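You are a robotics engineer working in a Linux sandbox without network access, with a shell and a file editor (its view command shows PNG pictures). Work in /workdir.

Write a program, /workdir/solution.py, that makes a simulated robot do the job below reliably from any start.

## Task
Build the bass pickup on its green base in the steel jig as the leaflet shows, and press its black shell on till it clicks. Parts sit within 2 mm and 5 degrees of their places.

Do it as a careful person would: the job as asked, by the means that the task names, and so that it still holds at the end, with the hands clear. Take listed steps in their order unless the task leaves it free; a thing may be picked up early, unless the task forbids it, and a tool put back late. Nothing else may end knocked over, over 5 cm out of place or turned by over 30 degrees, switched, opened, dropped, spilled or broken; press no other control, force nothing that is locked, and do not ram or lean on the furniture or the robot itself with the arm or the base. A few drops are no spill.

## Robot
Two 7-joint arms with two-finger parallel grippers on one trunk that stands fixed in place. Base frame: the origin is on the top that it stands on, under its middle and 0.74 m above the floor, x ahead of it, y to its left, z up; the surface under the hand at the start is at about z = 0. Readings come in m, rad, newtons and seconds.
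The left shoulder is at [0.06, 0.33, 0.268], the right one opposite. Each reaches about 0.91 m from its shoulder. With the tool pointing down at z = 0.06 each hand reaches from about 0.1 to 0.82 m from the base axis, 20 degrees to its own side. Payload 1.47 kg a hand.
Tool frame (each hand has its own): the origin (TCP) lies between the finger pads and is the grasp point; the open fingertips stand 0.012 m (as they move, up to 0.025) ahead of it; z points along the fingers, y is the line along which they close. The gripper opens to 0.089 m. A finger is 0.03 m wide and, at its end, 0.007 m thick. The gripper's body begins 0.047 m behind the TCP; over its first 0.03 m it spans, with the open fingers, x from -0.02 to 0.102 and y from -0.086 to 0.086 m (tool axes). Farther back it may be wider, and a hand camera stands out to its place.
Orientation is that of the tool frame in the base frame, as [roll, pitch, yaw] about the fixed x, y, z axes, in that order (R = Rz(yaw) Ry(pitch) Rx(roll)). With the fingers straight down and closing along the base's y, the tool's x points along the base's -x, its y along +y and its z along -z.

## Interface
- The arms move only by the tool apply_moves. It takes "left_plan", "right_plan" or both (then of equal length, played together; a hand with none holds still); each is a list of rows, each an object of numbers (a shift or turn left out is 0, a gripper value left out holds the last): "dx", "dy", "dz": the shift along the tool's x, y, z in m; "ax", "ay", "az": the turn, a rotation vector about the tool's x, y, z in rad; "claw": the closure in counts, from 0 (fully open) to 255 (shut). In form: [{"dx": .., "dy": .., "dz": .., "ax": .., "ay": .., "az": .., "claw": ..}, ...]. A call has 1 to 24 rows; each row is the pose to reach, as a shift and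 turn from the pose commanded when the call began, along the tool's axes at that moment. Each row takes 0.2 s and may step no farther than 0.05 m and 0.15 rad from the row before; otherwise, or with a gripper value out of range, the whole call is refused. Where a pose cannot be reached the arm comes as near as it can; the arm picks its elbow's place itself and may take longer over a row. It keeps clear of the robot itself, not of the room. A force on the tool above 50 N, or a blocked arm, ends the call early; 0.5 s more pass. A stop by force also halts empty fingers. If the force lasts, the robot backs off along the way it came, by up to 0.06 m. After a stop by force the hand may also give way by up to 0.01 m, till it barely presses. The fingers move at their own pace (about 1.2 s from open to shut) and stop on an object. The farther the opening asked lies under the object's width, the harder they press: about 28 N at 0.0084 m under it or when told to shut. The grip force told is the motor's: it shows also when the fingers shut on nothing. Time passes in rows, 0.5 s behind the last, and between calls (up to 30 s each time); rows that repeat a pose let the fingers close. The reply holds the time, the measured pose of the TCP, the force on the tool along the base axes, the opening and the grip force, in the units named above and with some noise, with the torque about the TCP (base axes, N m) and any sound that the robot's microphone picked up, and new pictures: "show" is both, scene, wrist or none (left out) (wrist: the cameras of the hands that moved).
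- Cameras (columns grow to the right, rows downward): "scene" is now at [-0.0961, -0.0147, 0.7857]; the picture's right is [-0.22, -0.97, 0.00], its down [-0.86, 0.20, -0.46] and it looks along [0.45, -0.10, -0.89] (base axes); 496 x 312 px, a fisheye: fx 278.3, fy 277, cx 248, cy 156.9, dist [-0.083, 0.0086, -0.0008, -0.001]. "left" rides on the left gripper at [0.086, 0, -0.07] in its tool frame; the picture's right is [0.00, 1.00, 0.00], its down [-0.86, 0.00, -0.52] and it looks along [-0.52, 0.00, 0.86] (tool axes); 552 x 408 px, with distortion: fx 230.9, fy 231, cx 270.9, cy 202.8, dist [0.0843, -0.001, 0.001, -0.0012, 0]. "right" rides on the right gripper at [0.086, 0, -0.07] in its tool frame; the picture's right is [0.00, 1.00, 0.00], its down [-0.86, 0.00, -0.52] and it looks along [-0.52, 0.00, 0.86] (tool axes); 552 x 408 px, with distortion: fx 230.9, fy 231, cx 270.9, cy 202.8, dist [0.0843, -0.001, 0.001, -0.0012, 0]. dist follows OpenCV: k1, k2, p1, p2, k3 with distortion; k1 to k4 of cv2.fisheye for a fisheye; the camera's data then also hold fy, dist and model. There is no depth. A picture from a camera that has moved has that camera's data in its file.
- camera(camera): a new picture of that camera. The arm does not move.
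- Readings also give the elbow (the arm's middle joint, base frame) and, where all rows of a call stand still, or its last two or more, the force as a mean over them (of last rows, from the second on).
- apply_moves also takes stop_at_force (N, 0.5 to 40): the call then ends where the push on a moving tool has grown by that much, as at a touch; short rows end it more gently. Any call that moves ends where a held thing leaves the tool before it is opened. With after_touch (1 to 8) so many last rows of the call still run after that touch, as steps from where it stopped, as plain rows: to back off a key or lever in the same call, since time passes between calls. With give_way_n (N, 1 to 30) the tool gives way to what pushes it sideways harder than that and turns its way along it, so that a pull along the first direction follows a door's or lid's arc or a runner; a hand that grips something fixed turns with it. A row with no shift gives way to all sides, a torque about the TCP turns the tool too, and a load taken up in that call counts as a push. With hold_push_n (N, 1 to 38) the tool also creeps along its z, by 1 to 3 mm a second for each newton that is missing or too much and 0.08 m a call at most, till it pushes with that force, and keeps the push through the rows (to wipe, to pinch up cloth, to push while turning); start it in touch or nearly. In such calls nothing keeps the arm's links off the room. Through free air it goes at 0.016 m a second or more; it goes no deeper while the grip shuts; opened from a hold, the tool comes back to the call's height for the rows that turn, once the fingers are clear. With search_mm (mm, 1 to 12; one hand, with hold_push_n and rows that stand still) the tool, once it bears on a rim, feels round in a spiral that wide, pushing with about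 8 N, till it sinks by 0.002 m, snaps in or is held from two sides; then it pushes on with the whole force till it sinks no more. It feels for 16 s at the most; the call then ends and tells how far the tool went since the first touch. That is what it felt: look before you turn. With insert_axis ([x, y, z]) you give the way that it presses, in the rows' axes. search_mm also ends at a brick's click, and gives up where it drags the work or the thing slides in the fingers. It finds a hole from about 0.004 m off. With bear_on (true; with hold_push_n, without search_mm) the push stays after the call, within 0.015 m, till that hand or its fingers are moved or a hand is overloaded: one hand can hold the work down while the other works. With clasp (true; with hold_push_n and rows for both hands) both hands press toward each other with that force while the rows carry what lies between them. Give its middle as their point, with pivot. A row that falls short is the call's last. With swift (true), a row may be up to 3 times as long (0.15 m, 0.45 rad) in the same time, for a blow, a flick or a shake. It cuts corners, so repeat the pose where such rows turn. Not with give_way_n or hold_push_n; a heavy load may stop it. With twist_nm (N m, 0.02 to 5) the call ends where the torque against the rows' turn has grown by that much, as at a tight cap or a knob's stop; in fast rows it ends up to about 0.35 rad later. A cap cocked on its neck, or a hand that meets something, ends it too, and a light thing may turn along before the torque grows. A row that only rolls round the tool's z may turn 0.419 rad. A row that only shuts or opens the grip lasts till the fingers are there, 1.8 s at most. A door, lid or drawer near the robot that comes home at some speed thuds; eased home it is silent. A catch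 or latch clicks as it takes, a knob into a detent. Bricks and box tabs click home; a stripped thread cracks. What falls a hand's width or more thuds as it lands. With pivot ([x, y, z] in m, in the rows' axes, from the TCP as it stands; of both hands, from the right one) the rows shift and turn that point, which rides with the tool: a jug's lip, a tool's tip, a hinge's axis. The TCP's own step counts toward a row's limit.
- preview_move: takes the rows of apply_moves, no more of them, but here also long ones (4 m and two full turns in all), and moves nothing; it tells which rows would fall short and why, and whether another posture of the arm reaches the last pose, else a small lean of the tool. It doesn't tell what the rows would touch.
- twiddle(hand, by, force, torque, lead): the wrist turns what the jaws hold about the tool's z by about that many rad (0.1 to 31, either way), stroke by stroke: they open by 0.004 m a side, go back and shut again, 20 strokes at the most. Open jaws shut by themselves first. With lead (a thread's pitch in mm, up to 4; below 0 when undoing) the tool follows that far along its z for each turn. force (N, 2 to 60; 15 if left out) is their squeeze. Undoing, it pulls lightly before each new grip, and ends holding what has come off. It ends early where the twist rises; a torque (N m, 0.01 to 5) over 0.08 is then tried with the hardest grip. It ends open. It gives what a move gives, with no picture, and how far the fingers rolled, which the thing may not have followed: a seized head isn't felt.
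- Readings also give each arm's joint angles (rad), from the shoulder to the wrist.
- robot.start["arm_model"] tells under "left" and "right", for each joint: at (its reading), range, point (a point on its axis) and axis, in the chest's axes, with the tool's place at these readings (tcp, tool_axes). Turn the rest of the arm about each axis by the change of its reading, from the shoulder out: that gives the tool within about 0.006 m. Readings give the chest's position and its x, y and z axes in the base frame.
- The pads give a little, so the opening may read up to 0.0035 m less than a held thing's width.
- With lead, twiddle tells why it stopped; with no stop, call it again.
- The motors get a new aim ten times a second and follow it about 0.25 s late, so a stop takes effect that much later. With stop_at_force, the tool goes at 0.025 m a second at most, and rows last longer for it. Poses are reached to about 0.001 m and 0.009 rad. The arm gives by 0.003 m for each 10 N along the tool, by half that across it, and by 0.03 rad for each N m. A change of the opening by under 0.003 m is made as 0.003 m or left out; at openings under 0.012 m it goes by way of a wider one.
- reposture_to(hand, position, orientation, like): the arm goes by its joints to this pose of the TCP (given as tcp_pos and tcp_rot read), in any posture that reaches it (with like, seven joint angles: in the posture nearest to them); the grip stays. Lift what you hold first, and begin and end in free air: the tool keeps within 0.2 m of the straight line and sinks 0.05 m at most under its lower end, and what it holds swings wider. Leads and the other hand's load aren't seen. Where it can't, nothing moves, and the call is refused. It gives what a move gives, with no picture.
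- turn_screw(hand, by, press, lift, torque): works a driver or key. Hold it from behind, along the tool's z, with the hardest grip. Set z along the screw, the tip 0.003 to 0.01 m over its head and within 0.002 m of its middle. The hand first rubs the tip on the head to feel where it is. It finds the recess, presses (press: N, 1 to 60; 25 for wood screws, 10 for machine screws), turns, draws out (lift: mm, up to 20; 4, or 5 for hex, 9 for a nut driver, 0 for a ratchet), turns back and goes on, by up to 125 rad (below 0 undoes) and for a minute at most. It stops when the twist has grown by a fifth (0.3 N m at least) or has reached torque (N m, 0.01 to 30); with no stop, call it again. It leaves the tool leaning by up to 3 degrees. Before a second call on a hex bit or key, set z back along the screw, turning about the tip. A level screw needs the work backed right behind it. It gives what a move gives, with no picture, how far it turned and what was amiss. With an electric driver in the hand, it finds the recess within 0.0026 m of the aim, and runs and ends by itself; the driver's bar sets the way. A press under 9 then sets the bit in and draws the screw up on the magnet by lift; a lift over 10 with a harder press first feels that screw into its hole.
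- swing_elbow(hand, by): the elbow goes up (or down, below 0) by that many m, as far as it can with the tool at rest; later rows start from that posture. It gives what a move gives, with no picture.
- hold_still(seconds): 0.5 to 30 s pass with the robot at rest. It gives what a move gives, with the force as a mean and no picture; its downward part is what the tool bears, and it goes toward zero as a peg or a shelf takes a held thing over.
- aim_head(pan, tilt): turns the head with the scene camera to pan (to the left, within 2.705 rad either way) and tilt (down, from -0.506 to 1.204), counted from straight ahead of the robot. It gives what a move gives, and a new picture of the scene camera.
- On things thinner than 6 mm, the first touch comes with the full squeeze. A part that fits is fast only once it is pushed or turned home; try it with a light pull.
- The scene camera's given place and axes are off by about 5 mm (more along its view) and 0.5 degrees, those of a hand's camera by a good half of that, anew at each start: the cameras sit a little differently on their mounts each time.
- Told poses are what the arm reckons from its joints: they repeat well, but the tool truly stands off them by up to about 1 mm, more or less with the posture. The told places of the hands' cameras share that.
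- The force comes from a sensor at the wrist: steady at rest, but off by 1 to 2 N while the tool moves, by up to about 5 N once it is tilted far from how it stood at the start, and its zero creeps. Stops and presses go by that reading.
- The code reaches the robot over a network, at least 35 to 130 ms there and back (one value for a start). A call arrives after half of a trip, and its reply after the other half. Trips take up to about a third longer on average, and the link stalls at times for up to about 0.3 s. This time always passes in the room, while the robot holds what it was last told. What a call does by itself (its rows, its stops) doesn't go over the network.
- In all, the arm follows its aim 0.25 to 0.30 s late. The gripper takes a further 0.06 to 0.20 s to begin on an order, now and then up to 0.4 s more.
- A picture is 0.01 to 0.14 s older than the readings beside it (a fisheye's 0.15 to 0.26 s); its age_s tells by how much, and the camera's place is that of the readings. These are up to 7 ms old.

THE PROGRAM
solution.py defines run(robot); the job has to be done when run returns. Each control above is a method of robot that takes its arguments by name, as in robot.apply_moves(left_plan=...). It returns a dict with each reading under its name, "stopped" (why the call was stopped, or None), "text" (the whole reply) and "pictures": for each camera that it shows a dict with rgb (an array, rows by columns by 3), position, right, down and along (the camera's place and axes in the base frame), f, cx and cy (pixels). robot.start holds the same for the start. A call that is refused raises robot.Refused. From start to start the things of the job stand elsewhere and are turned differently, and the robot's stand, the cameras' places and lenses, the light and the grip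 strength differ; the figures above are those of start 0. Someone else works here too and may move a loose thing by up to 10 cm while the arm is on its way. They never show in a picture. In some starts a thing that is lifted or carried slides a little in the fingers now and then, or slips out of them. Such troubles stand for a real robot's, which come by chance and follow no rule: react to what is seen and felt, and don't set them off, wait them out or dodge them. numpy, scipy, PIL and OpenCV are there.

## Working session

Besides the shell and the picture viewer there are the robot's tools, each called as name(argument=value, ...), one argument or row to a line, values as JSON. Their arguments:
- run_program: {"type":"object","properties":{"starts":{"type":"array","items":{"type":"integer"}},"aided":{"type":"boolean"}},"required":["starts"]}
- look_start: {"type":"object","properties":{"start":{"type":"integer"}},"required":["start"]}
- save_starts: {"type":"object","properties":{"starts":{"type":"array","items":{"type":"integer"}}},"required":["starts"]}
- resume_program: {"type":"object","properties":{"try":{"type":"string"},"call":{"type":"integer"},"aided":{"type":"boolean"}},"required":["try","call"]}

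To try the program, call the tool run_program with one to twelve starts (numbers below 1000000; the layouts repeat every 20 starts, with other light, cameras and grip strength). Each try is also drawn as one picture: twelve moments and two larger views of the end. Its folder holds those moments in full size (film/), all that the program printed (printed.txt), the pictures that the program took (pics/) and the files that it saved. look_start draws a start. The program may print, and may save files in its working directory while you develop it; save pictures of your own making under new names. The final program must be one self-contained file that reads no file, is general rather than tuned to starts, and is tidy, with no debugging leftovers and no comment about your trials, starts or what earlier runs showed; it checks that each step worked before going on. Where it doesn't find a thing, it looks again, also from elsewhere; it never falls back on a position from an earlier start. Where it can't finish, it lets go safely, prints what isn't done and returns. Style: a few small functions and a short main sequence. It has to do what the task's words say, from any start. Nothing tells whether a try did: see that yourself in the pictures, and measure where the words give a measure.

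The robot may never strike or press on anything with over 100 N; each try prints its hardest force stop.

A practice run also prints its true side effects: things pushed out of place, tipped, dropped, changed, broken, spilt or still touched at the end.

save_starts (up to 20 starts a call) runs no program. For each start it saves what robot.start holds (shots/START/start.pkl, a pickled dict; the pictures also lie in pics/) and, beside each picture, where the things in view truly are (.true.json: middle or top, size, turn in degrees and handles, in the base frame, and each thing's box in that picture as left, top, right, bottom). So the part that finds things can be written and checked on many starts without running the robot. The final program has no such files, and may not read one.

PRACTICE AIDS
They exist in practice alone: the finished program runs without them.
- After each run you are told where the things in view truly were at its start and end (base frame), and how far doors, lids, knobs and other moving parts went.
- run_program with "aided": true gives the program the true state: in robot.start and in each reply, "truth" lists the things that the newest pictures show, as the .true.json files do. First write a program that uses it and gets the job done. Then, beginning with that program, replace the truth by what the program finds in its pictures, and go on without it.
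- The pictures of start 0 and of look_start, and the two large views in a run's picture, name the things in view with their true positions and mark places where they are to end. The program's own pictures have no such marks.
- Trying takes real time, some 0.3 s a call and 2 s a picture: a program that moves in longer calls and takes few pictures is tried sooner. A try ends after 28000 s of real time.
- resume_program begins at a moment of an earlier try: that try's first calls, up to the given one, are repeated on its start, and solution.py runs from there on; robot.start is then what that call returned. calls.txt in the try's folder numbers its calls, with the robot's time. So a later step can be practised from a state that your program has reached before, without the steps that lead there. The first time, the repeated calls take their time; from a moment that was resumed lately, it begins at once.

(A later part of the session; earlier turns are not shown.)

View /workdir/tmp/a.png

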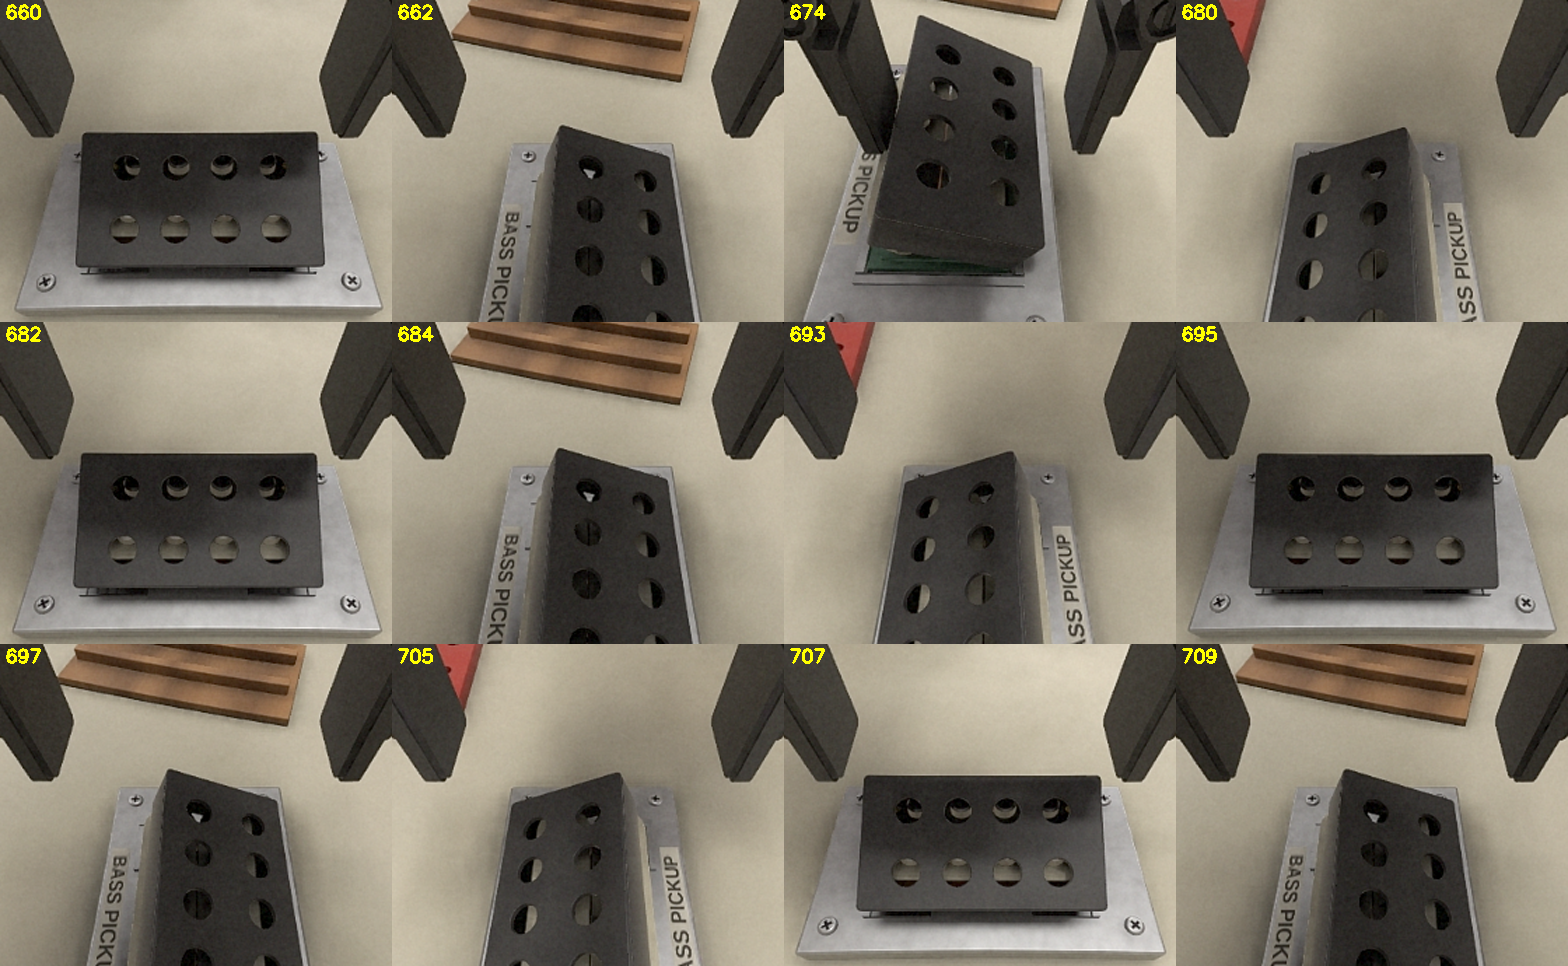

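```bash
cd /workdir; wc -l src/*.py; cat src/00_head.py src/10_arm.py src/20_hand.py
```

```text
   78 src/00_head.py
  111 src/10_arm.py
  244 src/20_hand.py
  152 src/30_view.py
   57 src/35_chart.py
  147 src/40_parts.py
  204 src/50_bench.py
   80 src/60_grip.py
  162 src/65_pick.py
   91 src/68_watch.py
  195 src/70_build.py
 1521 total
"""Build the bass pickup in its jig: keeper bars, ferrite bar, coils, pole pieces, shell."""
import collections
import contextlib
import copy
import functools
import heapq
import itertools

import cv2
import numpy as np
from scipy.spatial.transform import Rotation

MM = 0.001
UP = np.array([0.0, 0.0, 1.0])


class Trouble(Exception):
    """A step did not work out."""


class Slip(Exception):
    """The fingers have lost what they held."""


class DeadEnd(Exception):
    """The job cannot be finished."""


def turn(vector):
    return Rotation.from_rotvec(vector).as_matrix()


def unit(vectors):
    return vectors / (np.linalg.norm(vectors, axis=-1, keepdims=True) + 1e-12)


def wrapped(angle):
    return (angle + np.pi) % (2 * np.pi) - np.pi


def frame(position, yaw=0.0, axes=None):
    pose = np.eye(4)
    pose[:3, :3] = turn(yaw * UP) if axes is None else axes
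    pose[:3, 3] = position
    return pose


def downward(position, yaw, lean=0.0):
    """Tool pose with the fingers down and the camera's side toward yaw."""
    return frame(position, axes=turn(yaw * UP) @ turn([np.pi, 0, 0]) @ turn([0, lean, 0]))


def shifted(pose, shift):
    return frame(pose[:3, 3] + shift, axes=pose[:3, :3])


def carry(pose, points):
    return np.asarray(points) @ pose[:3, :3].T + pose[:3, 3]


def heading(pose):
    return np.arctan2(pose[1, 0], pose[0, 0])


def tilt(pose):
    return np.arccos(min(pose[2, 2], 1))


def step_between(a, b):
    """Shift and turn from pose a to pose b, in a's axes."""
    step = np.linalg.inv(a) @ b
    return np.r_[step[:3, 3], Rotation.from_matrix(step[:3, :3]).as_rotvec()]


def stepped(pose, step):
    return pose @ frame(step[:3], axes=turn(step[3:]))


# ---------------------------------------------------------------- arms

# Balls round the upright right arm: the joint that carries each, its place from the shoulder, its radius.
ARM_BALLS = np.array([
    [0, 0, 0, -.21, .055], [0, 0, 0, -.14, .05], [0, 0, 0, -.07, .05], [1, 0, 0, 0, .055],
    [2, 0, .078, 0, .052], [2, 0, .07, .09, .05], [2, 0, .005, .11, .052], [2, 0, 0, .18, .048],
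    [3, .02, 0, .24, .05], [3, .052, -.01, .293, .055], [4, .052, -.068, .293, .05],
    [4, .015, -.066, .335, .048], [4, -.025, -.058, .385, .05], [4, -.025, 0, .40, .05],
    [5, -.025, 0, .48, .045], [5, -.025, -.02, .55, .045], [5, -.025, -.05, .63, .04],
    [6, -.025, 0, .635, .042], [6, -.095, 0, .635, .042], [6, -.101, 0, .70, .042]])
# Balls round the shut hand, in the tool frame; the first column spreads them with the opening.
HAND_BALLS = np.array([
    [0, 0, 0, -.135, .042], [0, 0, .018, -.085, .032], [0, 0, -.018, -.085, .032],
    [0, .086, 0, -.077, .024], [0, .06, 0, -.115, .018],
    [.4, 0, .028, -.042, .022], [-.4, 0, -.028, -.042, .022],
    [.5, 0, .01, -.012, .015], [-.5, 0, -.01, -.012, .015]])
# Points under the camera and along the back of the hand and the wrist, in the tool frame.
BODY = np.array([(.07, 0, -.05), (.1, 0, -.05), *((-.02, y, z) for y in (-.06, -.03, 0, .03, .06) for z in (-.05, -.075)),
                 *((0.4 * z - .012, y, z) for y in (-.04, -.02, 0, .02, .04) for z in (-.09, -.115, -.14, -.165, -.19))])
FINGER = np.array([[0, 0], [7.5, 0], [11, 25], [15, 45], [17, 62], [0, 62]]) * MM  # its section: out from the pad, up from the tip
FULL_OPENING = 0.089


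def tip_reach(opening):
    """How far the fingertips stand ahead of the TCP at this opening."""
    return -0.0297 + np.sqrt(0.055 ** 2 - (opening / 2 - 0.009) ** 2)


def finger_points(opening):
    """Points on both fingers, in the tool frame."""
    x, out, up = (g.ravel() for g in np.meshgrid(np.linspace(-15, 15, 7) * MM, [0, 1], np.arange(5) * 9 * MM))
    points = np.c_[x, opening / 2 + out * np.interp(up, FINGER[1:5, 1], FINGER[1:5, 0]), tip_reach(opening) - up]
    return np.r_[points, points * [1, -1, 1]]


class Chain:
    """Kinematics of one arm, for many postures at once."""

    def __init__(self, start, side):
        model, chest = start["arm_model"][side], np.array(start["chest position"])
        self.limits = np.array(model["range"])
        self.points, self.axes = np.array(model["point"]) + chest, np.array(model["axis"])
        upright = self.links(-np.array([model["at"]]))[0]
        self.tool = upright[7] @ frame(model["tcp"] + chest, axes=np.array(model["tool_axes"]).T)
        self.points = np.array([carry(t, p) for t, p in zip(upright, self.points)])
        self.axes = np.array([t[:3, :3] @ a for t, a in zip(upright, self.axes)])
        self.shoulder = self.points[0]
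        self.arm_balls = ARM_BALLS[:, 1:4] * [1, 1 if side == "right" else -1, 1] + self.shoulder

    def links(self, q):
        links = [np.tile(np.eye(4), (len(q), 1, 1))]
        for point, axis, angles in zip(self.points, self.axes, q.T):
            joint = links[0].copy()
            joint[:, :3, :3] = turn(angles[:, None] * axis)
            joint[:, :3, 3] = point - joint[:, :3, :3] @ point
            links.append(links[-1] @ joint)
        return np.stack(links, 1)

    def tools(self, q):
        return self.links(q)[:, 7] @ self.tool

    def rates(self, links):
        """How the tool shifts and turns with each joint."""
        axes = np.einsum("njab,jb->nja", links[:, :7, :3, :3], self.axes)
        points = np.einsum("njab,jb->nja", links[:, :7, :3, :3], self.points) + links[:, :7, :3, 3]
        tool = links[:, 7] @ self.tool
        return np.concatenate([np.cross(axes, tool[:, None, :3, 3] - points), axes * 0.3], 2)

    def agility(self, q):
        """How far the tool goes for a turn of the joints, in the way in which it goes least."""
        return np.linalg.svd(self.rates(self.links(q)), compute_uv=False)[:, -1]

    def solve(self, q, goals, rounds=25):
        """The postures next to q that reach the goals, and whether they do."""
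        for _ in range(rounds):
            links = self.links(q)
            tool, rates = links[:, 7] @ self.tool, self.rates(links)
            twist = Rotation.from_matrix(goals[..., :3, :3] @ tool[:, :3, :3].mT).as_rotvec()
            miss = np.c_[goals[..., :3, 3] - tool[:, :3, 3], twist * 0.3]
            change = (rates @ np.linalg.solve(rates.mT @ rates + 1e-5 * np.eye(6), miss[..., None]))[..., 0]
            q = q + change / np.maximum(1, 2.5 * np.abs(change).max(1, keepdims=True))
        return q, np.abs(miss).max(1) < 0.5 * MM

    def postures(self, goal):
        """Postures with the elbow up that reach the goal, swung to either side."""
        sense, way = self.axes[0, 2], goal[:3, 3] - self.shoulder
        swing, lean = (g.ravel() for g in np.meshgrid(np.linspace(-2.4, 2.4, 13), [-0.6, -0.2, 0.2, 0.6]))
        bearing = np.arctan2(way[1], way[0])
        seeds = np.tile([0, 0, 0, 2.2, 0, 0.8, 0.0], (len(swing), 1))
        seeds[:, 0], seeds[:, 1], seeds[:, 2] = sense * (bearing - swing), lean, sense * swing
        seeds[:, 6] = sense * wrapped(bearing - heading(goal))
        q, reached = self.solve(seeds, goal)
        middle = self.limits.mean(1)
        q = middle + wrapped(q - middle)
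        return q[reached & (self.slack(q) > 0.06)]

    def slack(self, q):
        return np.minimum(q - self.limits[:, 0], self.limits[:, 1] - q).min(-1)

    def balls(self, q, opening, load=None):
        """Centres and radii of balls that cover the arm, the hand and its load."""
        links = self.links(q)
        owners = links[:, ARM_BALLS[:, 0].astype(int)]
        arm = np.einsum("nsab,sb->nsa", owners[..., :3, :3], self.arm_balls) + owners[..., :3, 3]
        tool = links[:, 7] @ self.tool
        hand = HAND_BALLS[:, 1:] + np.outer(HAND_BALLS[:, 0], [0, opening, 0, 0])
        hand = np.r_[hand, load.balls()] if load else hand
        centres = np.concatenate([arm, hand[:, :3] @ tool[:, :3, :3].mT + tool[:, None, :3, 3]], 1)
        return centres, np.r_[ARM_BALLS[:, 4], hand[:, 3]]


class Room:
    """What the arms must keep off: the head's post, the walls ahead and to the right, and the leaflets."""

    POST = np.array([[0, 0, .02, .055], [.055, .012, .097, .02], [.055, -.012, .097, .02], [.025, 0, .097, .032],
                     *([-.012, 0, z, .028] for z in np.arange(.06, .7, .03))])

    def __init__(self):
        self.corner, self.leaflets = (0.6, -0.52), []

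    def distance(self, points):
        """How far points are from all this; the leaflets slide at a touch, so they get a margin that grows with height."""
        gaps = [self.corner[0] - points[..., 0], points[..., 1] - self.corner[1], ball_gap(points, self.POST[:, :3], self.POST[:, 3])]
        for foot in self.leaflets:
            depth, side, height = np.moveaxis(carry(np.linalg.inv(foot), points), -1, 0)
            beyond = np.stack([0.454 * height - 0.891 * depth, np.abs(side) - 0.21, height - 0.265], -1)
            gaps.append(box_gap(beyond) - np.clip(0.15 * height, 0, 0.016))
        return np.min(gaps, 0)


def box_gap(beyond):
    """Distance from a box, below zero inside it, given how far points lie beyond each pair of its faces."""
    return np.linalg.norm(np.maximum(beyond, 0), axis=-1) + np.minimum(beyond.max(-1), 0)


def ball_gap(points, centres, radii):
    return (np.linalg.norm(points[..., None, :] - centres, axis=-1) - radii).min(-1)


CLEAR = 0.05  # what is carried at this height passes over everything on the table
FOOT_MARGIN = 0.025  # the robot keeps its hand about this far off the arm's own foot
DETOURS = np.array([[-.08, 0, 0], [.08, 0, 0], [0, 0, .08], [.16, 0, .04], [-.12, 0, .1]])


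class Hand:
    """One arm with its gripper and camera."""

    def __init__(self, robot, side):
        self.robot, self.side, self.chain = robot, side, Chain(robot.start, side)
        self.room = self.other = self.jig = self.load = None
        self.sense, self.clicked = 1 if side == "right" else -1, False
        self.mount, self.bias, self.trail = np.zeros(6), np.zeros(3), collections.deque(maxlen=8)
        self.read(robot.start)
        self.aim = self.pose

    def read(self, reply):
        side = self.side
        axes = Rotation.from_euler("xyz", reply[side + "_tcp_rot"]).as_matrix()
        self.pose = frame(reply[side + "_tcp_pos"] + self.bias, axes=axes)
        self.joints = np.array(reply[side + "_joint angles"])
        self.opening, self.force = reply[side + "_width"], np.array(reply[side + "_ft_force"])
        self.reply, self.clicked = reply, self.clicked or "heard: snap" in reply["text"]

    def look(self):
        """A picture from this hand. Its camera's told pose is finer than the tool's, so it is kept."""
        view = View(self.robot.camera(camera=self.side)["pictures"][self.side], self.mount, self.opening)
        pose = view.told @ np.linalg.inv(CAMERA)
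        drift = 0.3 * (pose[:3, 3] - self.pose[:3, 3])
        self.pose, self.bias, self.aim = pose, self.bias + drift, shifted(self.aim, drift)
        return view

    def clearance(self, q, opening):
        """The least gap between this arm and anything tall, for each posture."""
        centres, radii = self.chain.balls(q, opening, self.load)
        others, other_radii = self.other.chain.balls(self.other.joints[None], self.other.opening)
        gaps = np.minimum(self.room.distance(centres), ball_gap(centres, others[0], other_radii) - 0.01)
        wrist = len(ARM_BALLS) - 4
        own = radii[:7] + FOOT_MARGIN * (np.arange(7) < 3)
        gaps[:, wrist:] = np.minimum(gaps[:, wrist:], ball_gap(centres[:, wrist:], centres[:, None, :7], own))
        gaps[:, wrist:wrist + 4] = np.minimum(gaps[:, wrist:wrist + 4], centres[:, wrist:wrist + 4, 2] - 0.025)
        return (gaps - radii)[:, 4:].min(1)

    def options(self, goal, opening, below=None):
        """Postures for the goal, the best first, with their costs; below is a pose to go on to."""
        q = self.chain.postures(goal)
        if not len(q):
            return q, np.zeros(0), np.zeros(0)
        gap, slack, agility = self.clearance(q, opening), self.chain.slack(q), 1
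        if below is not None:
            lower, reached = self.chain.solve(q, below, 6)
            gap = np.where(reached, np.minimum(gap, self.clearance(lower, opening)), -1)
            slack, agility = np.minimum(slack, self.chain.slack(lower)), self.chain.agility(lower)
        cost = (100 * np.maximum(0.04 - gap, 0) + 8 * np.maximum(0.25 - slack, 0) + 25 * np.maximum(0.06 - agility, 0)
                + np.abs(q[:, 4]) + 0.1 * np.abs(q[:, 2]) + 0.15 * np.abs(q - self.joints)[:, :3].max(1))
        order = [i for i in np.argsort(cost) if slack[i] > 0.04 and gap[i] > -0.005]
        return q[order], cost[order], gap[order]

    def route(self, goal, posture, via):
        """Postures along straight lines through via to the goal."""
        corners = np.array([self.pose[:3, 3], *via, goal[:3, 3]])
        along = np.r_[0, np.cumsum(np.linalg.norm(np.diff(corners, axis=0), axis=1) + 1e-6)]
        share = np.linspace(0, 1, 25)
        q = self.joints + np.outer(share, posture - self.joints)
        poses = self.chain.tools(q)
        poses[:, :3, 3] = np.transpose([np.interp(share * along[-1], along, c) for c in corners.T])
        q, reached = self.chain.solve(q, poses, 6)
        return q if reached.all() and self.chain.slack(q).min() > 0.02 else None

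    def legs(self, route):
        """The fewest stops on a route between which the joints can go straight, and the gap kept."""
        points, tools, gap = self.extremes(), self.chain.tools(route), self.clearance(route, self.opening).min()
        floor = min(carry(tool, points)[:, 2].min() for tool in tools[[0, -1]]) - 0.005
        for count in (1, 2, 3, 4, 6, 12):
            stops = np.arange(0, len(route), (len(route) - 1) // count)
            q = np.transpose([np.interp(np.arange(len(route)), stops, joint) for joint in route[stops].T])
            swept, kept = self.chain.tools(q), self.clearance(q, self.opening).min()
            high = (swept[:, 2, :3] @ points.T + swept[:, 2, 3:]).min() > floor
            if high and np.abs(swept - tools)[:, :3, 3].max() < 0.08 and kept > gap - 0.01:
                break
        return route[stops[1:]], kept if high else -1

    def ways(self, goal, below):
        """Stops on ways to the goal: first those that keep well clear of the room, then the tight ones."""
        postures, _, gaps = self.options(goal, self.opening, below)
        here = self.clearance(self.joints[None], self.opening)[0]
        middle, tight = (self.pose[:3, 3] + goal[:3, 3]) / 2, []
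        for via in [[], *([middle + way] for way in DETOURS)]:
            for posture, end in list(zip(postures, gaps))[:16:2]:
                route = self.route(goal, posture, via)
                if route is not None:
                    stops, gap = self.legs(route)
                    if gap > min(0.02, here - 0.003, end - 0.003):
                        yield stops
                    elif gap > min(0.003, here - 0.003):
                        tight.append((gap, stops))
        yield from (stops for _, stops in sorted(tight, key=lambda way: -way[0]))
        share, chance = np.linspace(0, 1, 25)[:, None], np.random.default_rng(0)
        for size, posture in itertools.product(np.linspace(0, 0.8, 40), postures[:16:4]):
            route = self.joints + share * (posture - self.joints) + np.sin(np.pi * share) * chance.normal(0, size, 7)
            stops, gap = self.legs(route)
            if gap > min(0.015, here - 0.003, gaps[0] - 0.003) and self.chain.slack(stops).min() > 0.02:
                yield stops

    def travel(self, goal, below=None):
        """Go through free air to the goal, in a posture from which the pose below is in reach too.
        Where there is no way on, an empty hand first goes back the way it came."""
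        refusals = 0
        while refusals < 8 and len(self.options(goal, self.opening, below)[0]):
            stops = next(itertools.islice(self.ways(goal, below), refusals, None), None)
            try:
                if stops is not None:
                    return self.follow(stops, goal)
                if self.load or refusals or not self.trail:
                    break
                note("  RETRACE", self.side, self.pose, goal)
                self.reposture(*self.trail.pop())
            except self.robot.Refused:
                refusals += 1
        raise Trouble(f"the {self.side} hand has no free way to {goal[:3, 3].round(3)}")

    def follow(self, stops, goal):
        for posture, pose in zip(stops, [*self.chain.tools(stops)[:-1], goal]):
            back = self.joints, self.pose
            if self.reposture(posture, pose):
                self.reposture(*back)
                raise Trouble(f"the {self.side} arm met something on its way")
            self.trail.append(back)

    def reposture(self, posture, pose):
        self.read(self.robot.reposture_to(
            hand=self.side, position=(pose[:3, 3] - self.bias).tolist(), like=posture.tolist(),
            orientation=Rotation.from_matrix(pose[:3, :3]).as_euler("xyz").tolist()))
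        return self.arrive(pose)

    def arrive(self, goal):
        """Take note of where a move ended and that the load is still there; tells if it ended early."""
        stopped = self.reply["stopped"] or ""
        self.aim = self.pose if stopped else goal
        if self.load and (self.opening < 5 * MM or "left the tool" in stopped):
            note("  opening", self.opening * 1000, self.pose, stopped[:40])
            lost, self.load = self.load, None
            raise Slip(f"the {lost.kind.name} is not in the fingers")
        return bool(stopped)

    def peer(self, spot, height, yaws=np.arange(12) * np.pi / 6, lean=0.0):
        """A picture of a spot on the table, from as nearly over it as the camera can get."""
        plans = []
        for slant in (0.3, 0.55, 0.8):
            for yaw in yaws:
                tool = downward([0, 0, 0], yaw, lean)
                eye = carry(frame([*spot[:2], height], yaw), [(slant - 0.6 * lean) * height, 0, 0])
                goal = shifted(tool, eye - carry(tool, CAMERA[:3, 3]))
                costs = self.options(goal, FULL_OPENING)[1]
                if len(costs):
                    plans.append((costs[0] + 3 * slant + 0.1 * abs(wrapped(yaw - heading(self.pose))), goal))
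            if plans and min(cost for cost, _ in plans) < 3 * slant + 1:
                break
        for _, goal in sorted(plans, key=lambda plan: plan[0])[:4]:
            with contextlib.suppress(Trouble):
                self.travel(goal)
                self.grip(FULL_OPENING)
                return [self.look()]
        return []

    def rows(self, goal, pace=0.02, rest=0):
        step = step_between(self.aim, goal)
        count = int(min(24 - rest, 1 + max(np.linalg.norm(step[:3]) / pace, np.linalg.norm(step[3:]) / 0.12)))
        shares = [*np.linspace(0, 1, count + 1)[1:], *[1] * rest]
        return [dict(zip(("dx", "dy", "dz", "ax", "ay", "az"), (step * share).tolist())) for share in shares]

    def reaches(self, goal):
        return "would fall short" not in self.robot.preview_move(**{self.side + "_plan": self.rows(goal)})["text"]

    def move(self, goal, pace=0.02, opening=None, rest=0, **manner):
        """Go straight to a near pose, pace metres a row; tells if the move was stopped."""
        rows = self.rows(goal, pace, rest)
        if opening is not None:
            rows = [dict(row, claw=255 * (1 - opening / FULL_OPENING)) for row in rows]
        self.read(self.robot.apply_moves(**{self.side + "_plan": rows}, **manner))
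        return self.arrive(goal)

    def grip(self, opening):
        if abs(opening - self.opening) > 2 * MM:
            self.move(self.aim, opening=opening)

    def rise(self, height=CLEAR):
        """Go straight up till the fingertips and the load are at least this high."""
        climb = height - carry(self.pose, self.extremes())[:, 2].min()
        if climb > MM:
            self.move(shifted(self.aim, climb * UP), pace=0.01)

    def extremes(self):
        return np.r_[finger_points(self.opening), BODY, self.load.corners() if self.load else BODY]

    def release(self, play):
        self.load = None
        self.grip(min(self.opening + play, FULL_OPENING))
        self.rise()

    def touch(self, spot, yaw, opening=0.0, force=4):
        """Lower the fingertips on a spot till they push with this force; gives how far above it they do."""
        pose = downward(spot + tip_reach(opening) * UP, yaw)
        self.travel(shifted(pose, (CLEAR - spot[2]) * UP), pose)
        self.move(self.aim, opening=opening, rest=1 + int(abs(opening - self.opening) / 0.015))
        self.move(shifted(pose, -(3 + 0.35 * force) * MM * UP), pace=2 * MM, stop_at_force=force)
        return (self.pose - pose)[2, 3]

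    def wiggle(self, size):
        """Rub to and fro under a light push, so that a part under the fingertips finds its seat."""
        path = [(0, 0), (1, 0), (0, 0), (-1, 0), (0, 0), (0, 0.6), (0, 0), (0, -0.6), (0, 0)]
        rows = [dict(dx=size * x, dy=size * y) for x, y in path for _ in range(2)]
        self.read(self.robot.apply_moves(**{self.side + "_plan": rows}, hold_push_n=5, stop_at_force=20))
        self.aim = self.pose
```

```bash
cd /workdir; cat src/60_grip.py src/65_pick.py
```

```text
# ---------------------------------------------------------------- picking up

PLAY = 0.012
STEEP = 1.2  # leaning this far, the hand can take a lying pole piece so as to set it on its end
TIPPED = frame(4 * MM * UP, axes=turn([0.8, 0, 0]))  # let go like this, a coil that stood on its edge falls flat


class Grip(collections.namedtuple("Grip", "turned offset lean shallow")):
    """A way to hold a thing: turned from its length, offset from its middle, leaning, and by a share less deep."""

    def width(self, kind):
        return kind.size[1] if kind is POLE else np.abs([np.sin(self.turned), np.cos(self.turned)]) @ kind.size[:2]

    def opening(self, kind):
        return self.width(kind) + PLAY * (1 - self.shallow)

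    def pose(self, thing):
        kind, tool = thing.kind, downward([0, 0, 0], heading(thing.pose) + self.turned, self.lean)
        contact = [-0.008 * np.sign(self.lean), 0, tip_reach(self.width(kind))]
        top = carry(thing.pose, turn(self.turned * UP) @ [self.offset, 0, kind.size[2]])
        depth = kind.depth * (1 - self.shallow) - 0.007 * abs(np.sin(self.lean))
        return shifted(tool, top - depth * UP - carry(tool, contact))


def grips(kind):
    """The ways to hold a thing of this kind, and what each costs."""
    along, across = [(0, 0), (np.pi, 0)], [(np.pi / 2, 9), (-np.pi / 2, 9)]
    short = [(0, 0, 0), (.005, 0, .5), (-.005, 0, .5), (.009, 0, 1), (-.009, 0, 1), (.014, 0, 3), (-.014, 0, 3),
             (0, -.3, 3), (0, .3, 5), (0, .6, 6)]
    long = [(share * kind.size[0], lean, 5 * abs(share) + 8 * abs(lean) + 2 * (lean > 0))
            for share in (0, .12, -.12, .24, -.24, .35, -.35) for lean in (0, -.25, .25, .5, .7)]
    if kind is POLE:
        ways = [([(turned, 0) for turned in np.arange(0, 2 * np.pi, np.pi / 12)], short)]
    elif kind is LYING_POLE:
        ways = [(along + across + [(turned + askew, 8) for turned, _ in along for askew in (-0.5, 0.5)], short)]
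    else:
        ways = [(along, long), (across * bool(kind.size[0] + PLAY < FULL_OPENING), [(0, 0, 0), (.005, .3, 1), (.005, .6, 2)])]
    if kind in UPRIGHT:
        yield from ((Grip(turned, 0, STEEP, 0), -12) for turned, _ in (along if kind.small else across))
    for turns, holds in ways:
        for (turned, a), (offset, lean, b), (shallow, c) in itertools.product(turns, holds, ((0, 0), (.3, 5), (.5, 9))):
            yield Grip(turned, offset, lean, shallow), a + b + c


def ranked_grips(bench, hands, thing):
    """Hands and grips for a thing, first those that keep well clear of all else and have not been tried on it."""
    others = [other for other in bench.others(thing) if other.distance(thing.middle(), level=True) < 0.15]
    tried, queue = bench.tried_on(thing), []
    for grip, cost in grips(thing.kind):
        points = carry(grip.pose(thing), np.r_[finger_points(grip.opening(thing.kind)), BODY])
        gap = min([1] + [other.distance(points).min() for other in others])
        for hand in hands if gap > -1.5 * MM else ():
            again = sum(1 + 2 * (grip.turned == old.turned) + (grip == old) * (20 if grip.lean == STEEP else 2)
                        for user, old in tried if user is hand)
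            queue.append((cost + again + 400 * max(0.008 - gap, 0) + 4000 * max(MM - gap, 0) + 0.3, len(queue), False, hand, grip))
    heapq.heapify(queue)
    while queue:
        cost, number, weighed, hand, grip = heapq.heappop(queue)
        if weighed:
            yield hand, grip
            continue
        pose = grip.pose(thing)
        for effort in hand.options(shifted(pose, CLEAR * UP), grip.opening(thing.kind), pose)[1][:1]:
            reach = np.linalg.norm(pose[:2, 3] - hand.chain.shoulder[:2])
            heapq.heappush(queue, (cost - 0.3 + effort + 3 * abs(reach - 0.35), number, True, hand, grip))


def held(hand, thing, grip):
    """The thing in the tool's frame, squared up between the pads; the opening tells which way up it is."""
    local = Thing(thing.kind, np.linalg.inv(hand.pose) @ thing.pose)
    kind, up, across = thing.kind, unit(local.pose[:3, 2] * [1, 0, 1]), np.array([0, -1, 0])
    by_ends = hand.opening > kind.size[1] + 5 * MM
    if grip.lean == STEEP:
        kind, up = UPRIGHT[kind], np.cross(up, across)
    elif not by_ends:
        kind = min(kind, FALLEN.get(kind, UPRIGHT.get(kind, kind)), key=lambda form: abs(form.size[1] - hand.opening))
    axes = np.c_[np.cross(across, up), across, up] @ turn(by_ends * np.pi / 2 * UP)
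    return Thing(kind, frame(local.middle() * [1, 0, 1] - up * kind.size[2] / 2, axes=axes))


def close_looks(hand, spot, yaw):
    """Two looks at a spot, at different slants, as bright steel may mirror the dark hand."""
    yield hand.peer(spot, 0.15, [yaw]) or hand.peer(spot, 0.15) or hand.peer(spot, 0.22, lean=0.35)
    yield hand.peer(spot, 0.18, lean=0.35)


def close_in(bench, kinds):
    """Go to a thing of these kinds and see it from above; gives the hand, the thing and the view."""
    for thing in bench.candidates(kinds):
        spot = thing.pose[:3, 3]
        for hand, grip in itertools.islice(ranked_grips(bench, bench.hands, thing), 1):
            bench.park(hand.other)
            for views in close_looks(hand, spot, heading(thing.pose) + grip.turned):
                for new in filter(thing.matches, bench.revise(views, spot, 0.06, [(thing.kind, spot[2])])):
                    return hand, new, views
            print(f"the {thing.kind.name} is no longer at {spot.round(3)}")
            bench.forget(thing)
            bench.look_round(hand, spot, kinds)
    raise DeadEnd(f"no {kinds[0].name} was found within reach")


def hover(bench, hand, thing):
    """Bring the open fingers close over a thing; gives the grip that they are set for."""
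    for _, grip in itertools.islice(ranked_grips(bench, [hand], thing), 6):
        note("pick", thing.kind.name, hand.side, thing.pose, thing.score, np.degrees(grip.turned), grip.shallow, grip.offset * 1000, grip.lean)
        bench.tries.append((copy.copy(thing), hand, grip))
        pose = grip.pose(thing)
        hand.rise()
        hand.grip(grip.opening(thing.kind))
        with contextlib.suppress(Trouble):
            hand.travel(shifted(pose, CLEAR * UP), pose)
            if hand.reaches(pose):
                hand.move(shifted(pose, 0.022 * UP), pace=0.005, stop_at_force=4)
                return grip
    raise Trouble(f"the {hand.side} hand cannot get at the {thing.kind.name}")


def locate(bench, thing, views):
    """Fit a thing to the views, lying flat or else, if others bear it, higher, lower or tilted; tells if it is there."""
    def trial(pose, spread):
        pose, met, _ = fit(kind.outline, views, pose, np.array(spread))
        met = min(met, fit(kind.outline, views[-1:], pose, np.array(spread) / 4, reaches=(2,))[1])
        return met - bench.strain_of(Thing(kind, pose)), met, pose

    kind, turning = thing.kind, .0001 if thing.kind is POLE else .05
    trials = [trial(thing.pose, [.003, .003, .00005 if kind in (FERRITE, LYING_POLE) else .001, .002, .002, turning])]
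    if (trials[0][0] < 0.5 or len(bench.tried_on(thing)) > 1) and any(map(thing.overlaps, bench.others(thing))):
        sight = views[0].camera[:3, 3] - thing.middle()
        rolls, pitches = (0, -.25, .25)[:1 + 2 * (kind in (COIL, SHELL))], (0, -.15, .15, -.33, .33)[:1 if kind.small else 5]
        for rise, roll, pitch in itertools.product(np.arange(-12, 13, 4) * MM, rolls, pitches):
            start = stepped(shifted(thing.pose, rise * sight / sight[2]), np.r_[0, 0, 0, roll, pitch, 0])
            if Thing(kind, start).corners()[:, 2].min() > -4 * MM:
                score, met, pose = trial(start, [.003, .003, .002, .1 * (len(rolls) > 1), .1 * (len(pitches) > 1), turning])
                trials.append((score - 0.08, met, pose))
    _, met, thing.pose = max(trials, key=lambda result: result[0])
    note("  fit", thing.pose, met, len(trials), true=(kind, thing.pose))
    return met > 0.15 or kind is LYING_POLE


def aim_at(bench, hand, thing, views):
    """Hover over a thing that the views show and find just how it lies; gives the grip."""
    for _ in range(2):
        grip, guess = hover(bench, hand, thing), thing.pose
        if not locate(bench, thing, views + [hand.look()]):
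            raise Trouble(f"the {thing.kind.name} is no longer under the hand")
        if abs(thing.pose[2, 3] - guess[2, 3]) < 3 * MM and abs(tilt(thing.pose) - tilt(guess)) < 0.1:
            break
    return grip


def take(hand, thing, grip, deeper=0.0):
    """Lower the fingers round a thing, shut them and lift it."""
    pose = grip.pose(thing)
    hand.move(shifted(pose, 0.018 * UP))
    touched = hand.move(shifted(pose, -deeper * UP), pace=0.004, stop_at_force=4)
    hand.look()
    note("  down", (hand.pose - pose)[:3, 3] * 1000, hand.force, bool(hand.reply["stopped"]))
    if (hand.pose - pose)[2, 3] > deeper + min(thing.kind.depth * (1 - grip.shallow) - MM, 5 * MM):
        raise Trouble(f"the fingers met something beside the {thing.kind.name}")
    if touched:
        hand.move(shifted(hand.aim, 0.3 * MM * UP))
    hand.grip(0)
    if hand.opening < 5 * MM:
        raise Trouble(f"the fingers missed the {thing.kind.name}")
    hand.load = held(hand, thing, grip)
    hand.rise()


def resting_place(bench, hand):
    """The load as it would lie on a free part of the table, fit to be taken up again, and the tool's pose for that."""
    def roomy(pose):
        return any(hand.options(shifted(pose, CLEAR * UP), hand.opening, pose)[1] < limit)

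    points = np.r_[finger_points(hand.opening + PLAY), BODY]
    stance = TIPPED if hand.load.kind is FALLEN[COIL] else np.eye(4)
    yaws = heading(hand.pose @ hand.load.pose) + np.radians([0, 45, -45, 90, -90, 135, -135, 180])
    for limit, spot, yaw in itertools.product((2.65, 4), bench.free_spots(hand.pose[:3, 3])[:80:4], yaws):
        rest = Thing(hand.load.kind, frame(spot, yaw) @ stance)
        pose = rest.pose @ np.linalg.inv(hand.load.pose)
        gap = min(other.distance(np.r_[carry(pose, points), rest.corners()]).min() for other in bench.others(rest))
        if gap > 0.01 and not bench.tried_on(rest) and roomy(pose):
            for _, grip in itertools.islice(ranked_grips(bench, [hand], rest), 1):
                if grip.lean == STEEP * (rest.kind in UPRIGHT) and roomy(grip.pose(rest)):
                    return rest, pose
    raise Trouble(f"there is no room to put the {hand.load.kind.name} down")


def put_down(bench, hand):
    """Set the held thing on a free part of the table."""
    for _ in range(4):
        hand.rise()
        rest, pose = resting_place(bench, hand)
        with contextlib.suppress(Trouble):
            hand.travel(shifted(pose, (CLEAR + 0.01) * UP), pose)
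            hand.move(shifted(pose, -8 * MM * UP), pace=3 * MM, stop_at_force=3)
            note("  put", rest.pose, (hand.pose - pose)[:3, 3] * 1000, hand.force, hand.opening * 1000)
            if carry(hand.pose, hand.extremes())[:, 2].min() < 13 * MM:
                hand.release(PLAY)
                bench.last_loss = rest.pose[:3, 3]
                return bench.things.append(rest)
        bench.fixed.append(Thing(OBSTACLE, rest.pose))
    raise Trouble(f"the {hand.load.kind.name} could not be put down")


def pick(bench, kinds):
    """Take up a thing of the first of these kinds, setting it straight first if need be; gives the hand that holds it."""
    for _ in range(5):
        hand, thing, views = close_in(bench, kinds)
        bench.forget(thing)
        bench.last_loss = thing.pose[:3, 3]
        deeper = 3 * MM * min(len(bench.tried_on(thing)), 3) * (thing.pose[2, 3] > 3 * MM)
        grip = aim_at(bench, hand, thing, views)
        take(hand, thing, grip, deeper)
        square = tilt(thing.pose) < 0.06 and grip.lean <= 0 and abs(hand.opening - kinds[0].size[1]) < 1.2 * MM
        if square and not deeper and hand.load.kind is kinds[0]:
            return hand
        put_down(bench, hand)
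    raise Trouble(f"the {kinds[0].name} does not come to lie straight")


def drag(hand, stray):
    """Slide a part on the jig lengthwise outward, under the fingertips."""
    along = stray.pose[:3, 0]
    outward = along * [1, 1, 0] * np.sign(along @ ((stray.middle() - hand.jig[:3, 3]) * [1, 1, 0] + 0.1 * UP))
    if abs(hand.touch(stray.top(), heading(stray.pose) % np.pi)) < 5 * MM:
        hand.move(shifted(hand.aim, 0.6 * stray.kind.size[0] * outward), pace=2 * MM, hold_push_n=4, stop_at_force=12)
        hand.aim = hand.pose
    hand.rise()


def clear_away(bench, stray):
    """Take a part that has fallen on the jig off it; shift it if the fingers cannot get hold of it."""
    hand, _ = next(ranked_grips(bench, bench.hands, stray), (None, None))
    if hand and len(bench.tried_on(stray)) % 3 < 2:
        bench.park(hand.other)
        take(hand, stray, hover(bench, hand, stray), deeper=2 * MM)
        put_down(bench, hand)
    else:
        bench.tries.append((stray, None, None))
        drag(bench.hands[0], stray)
```

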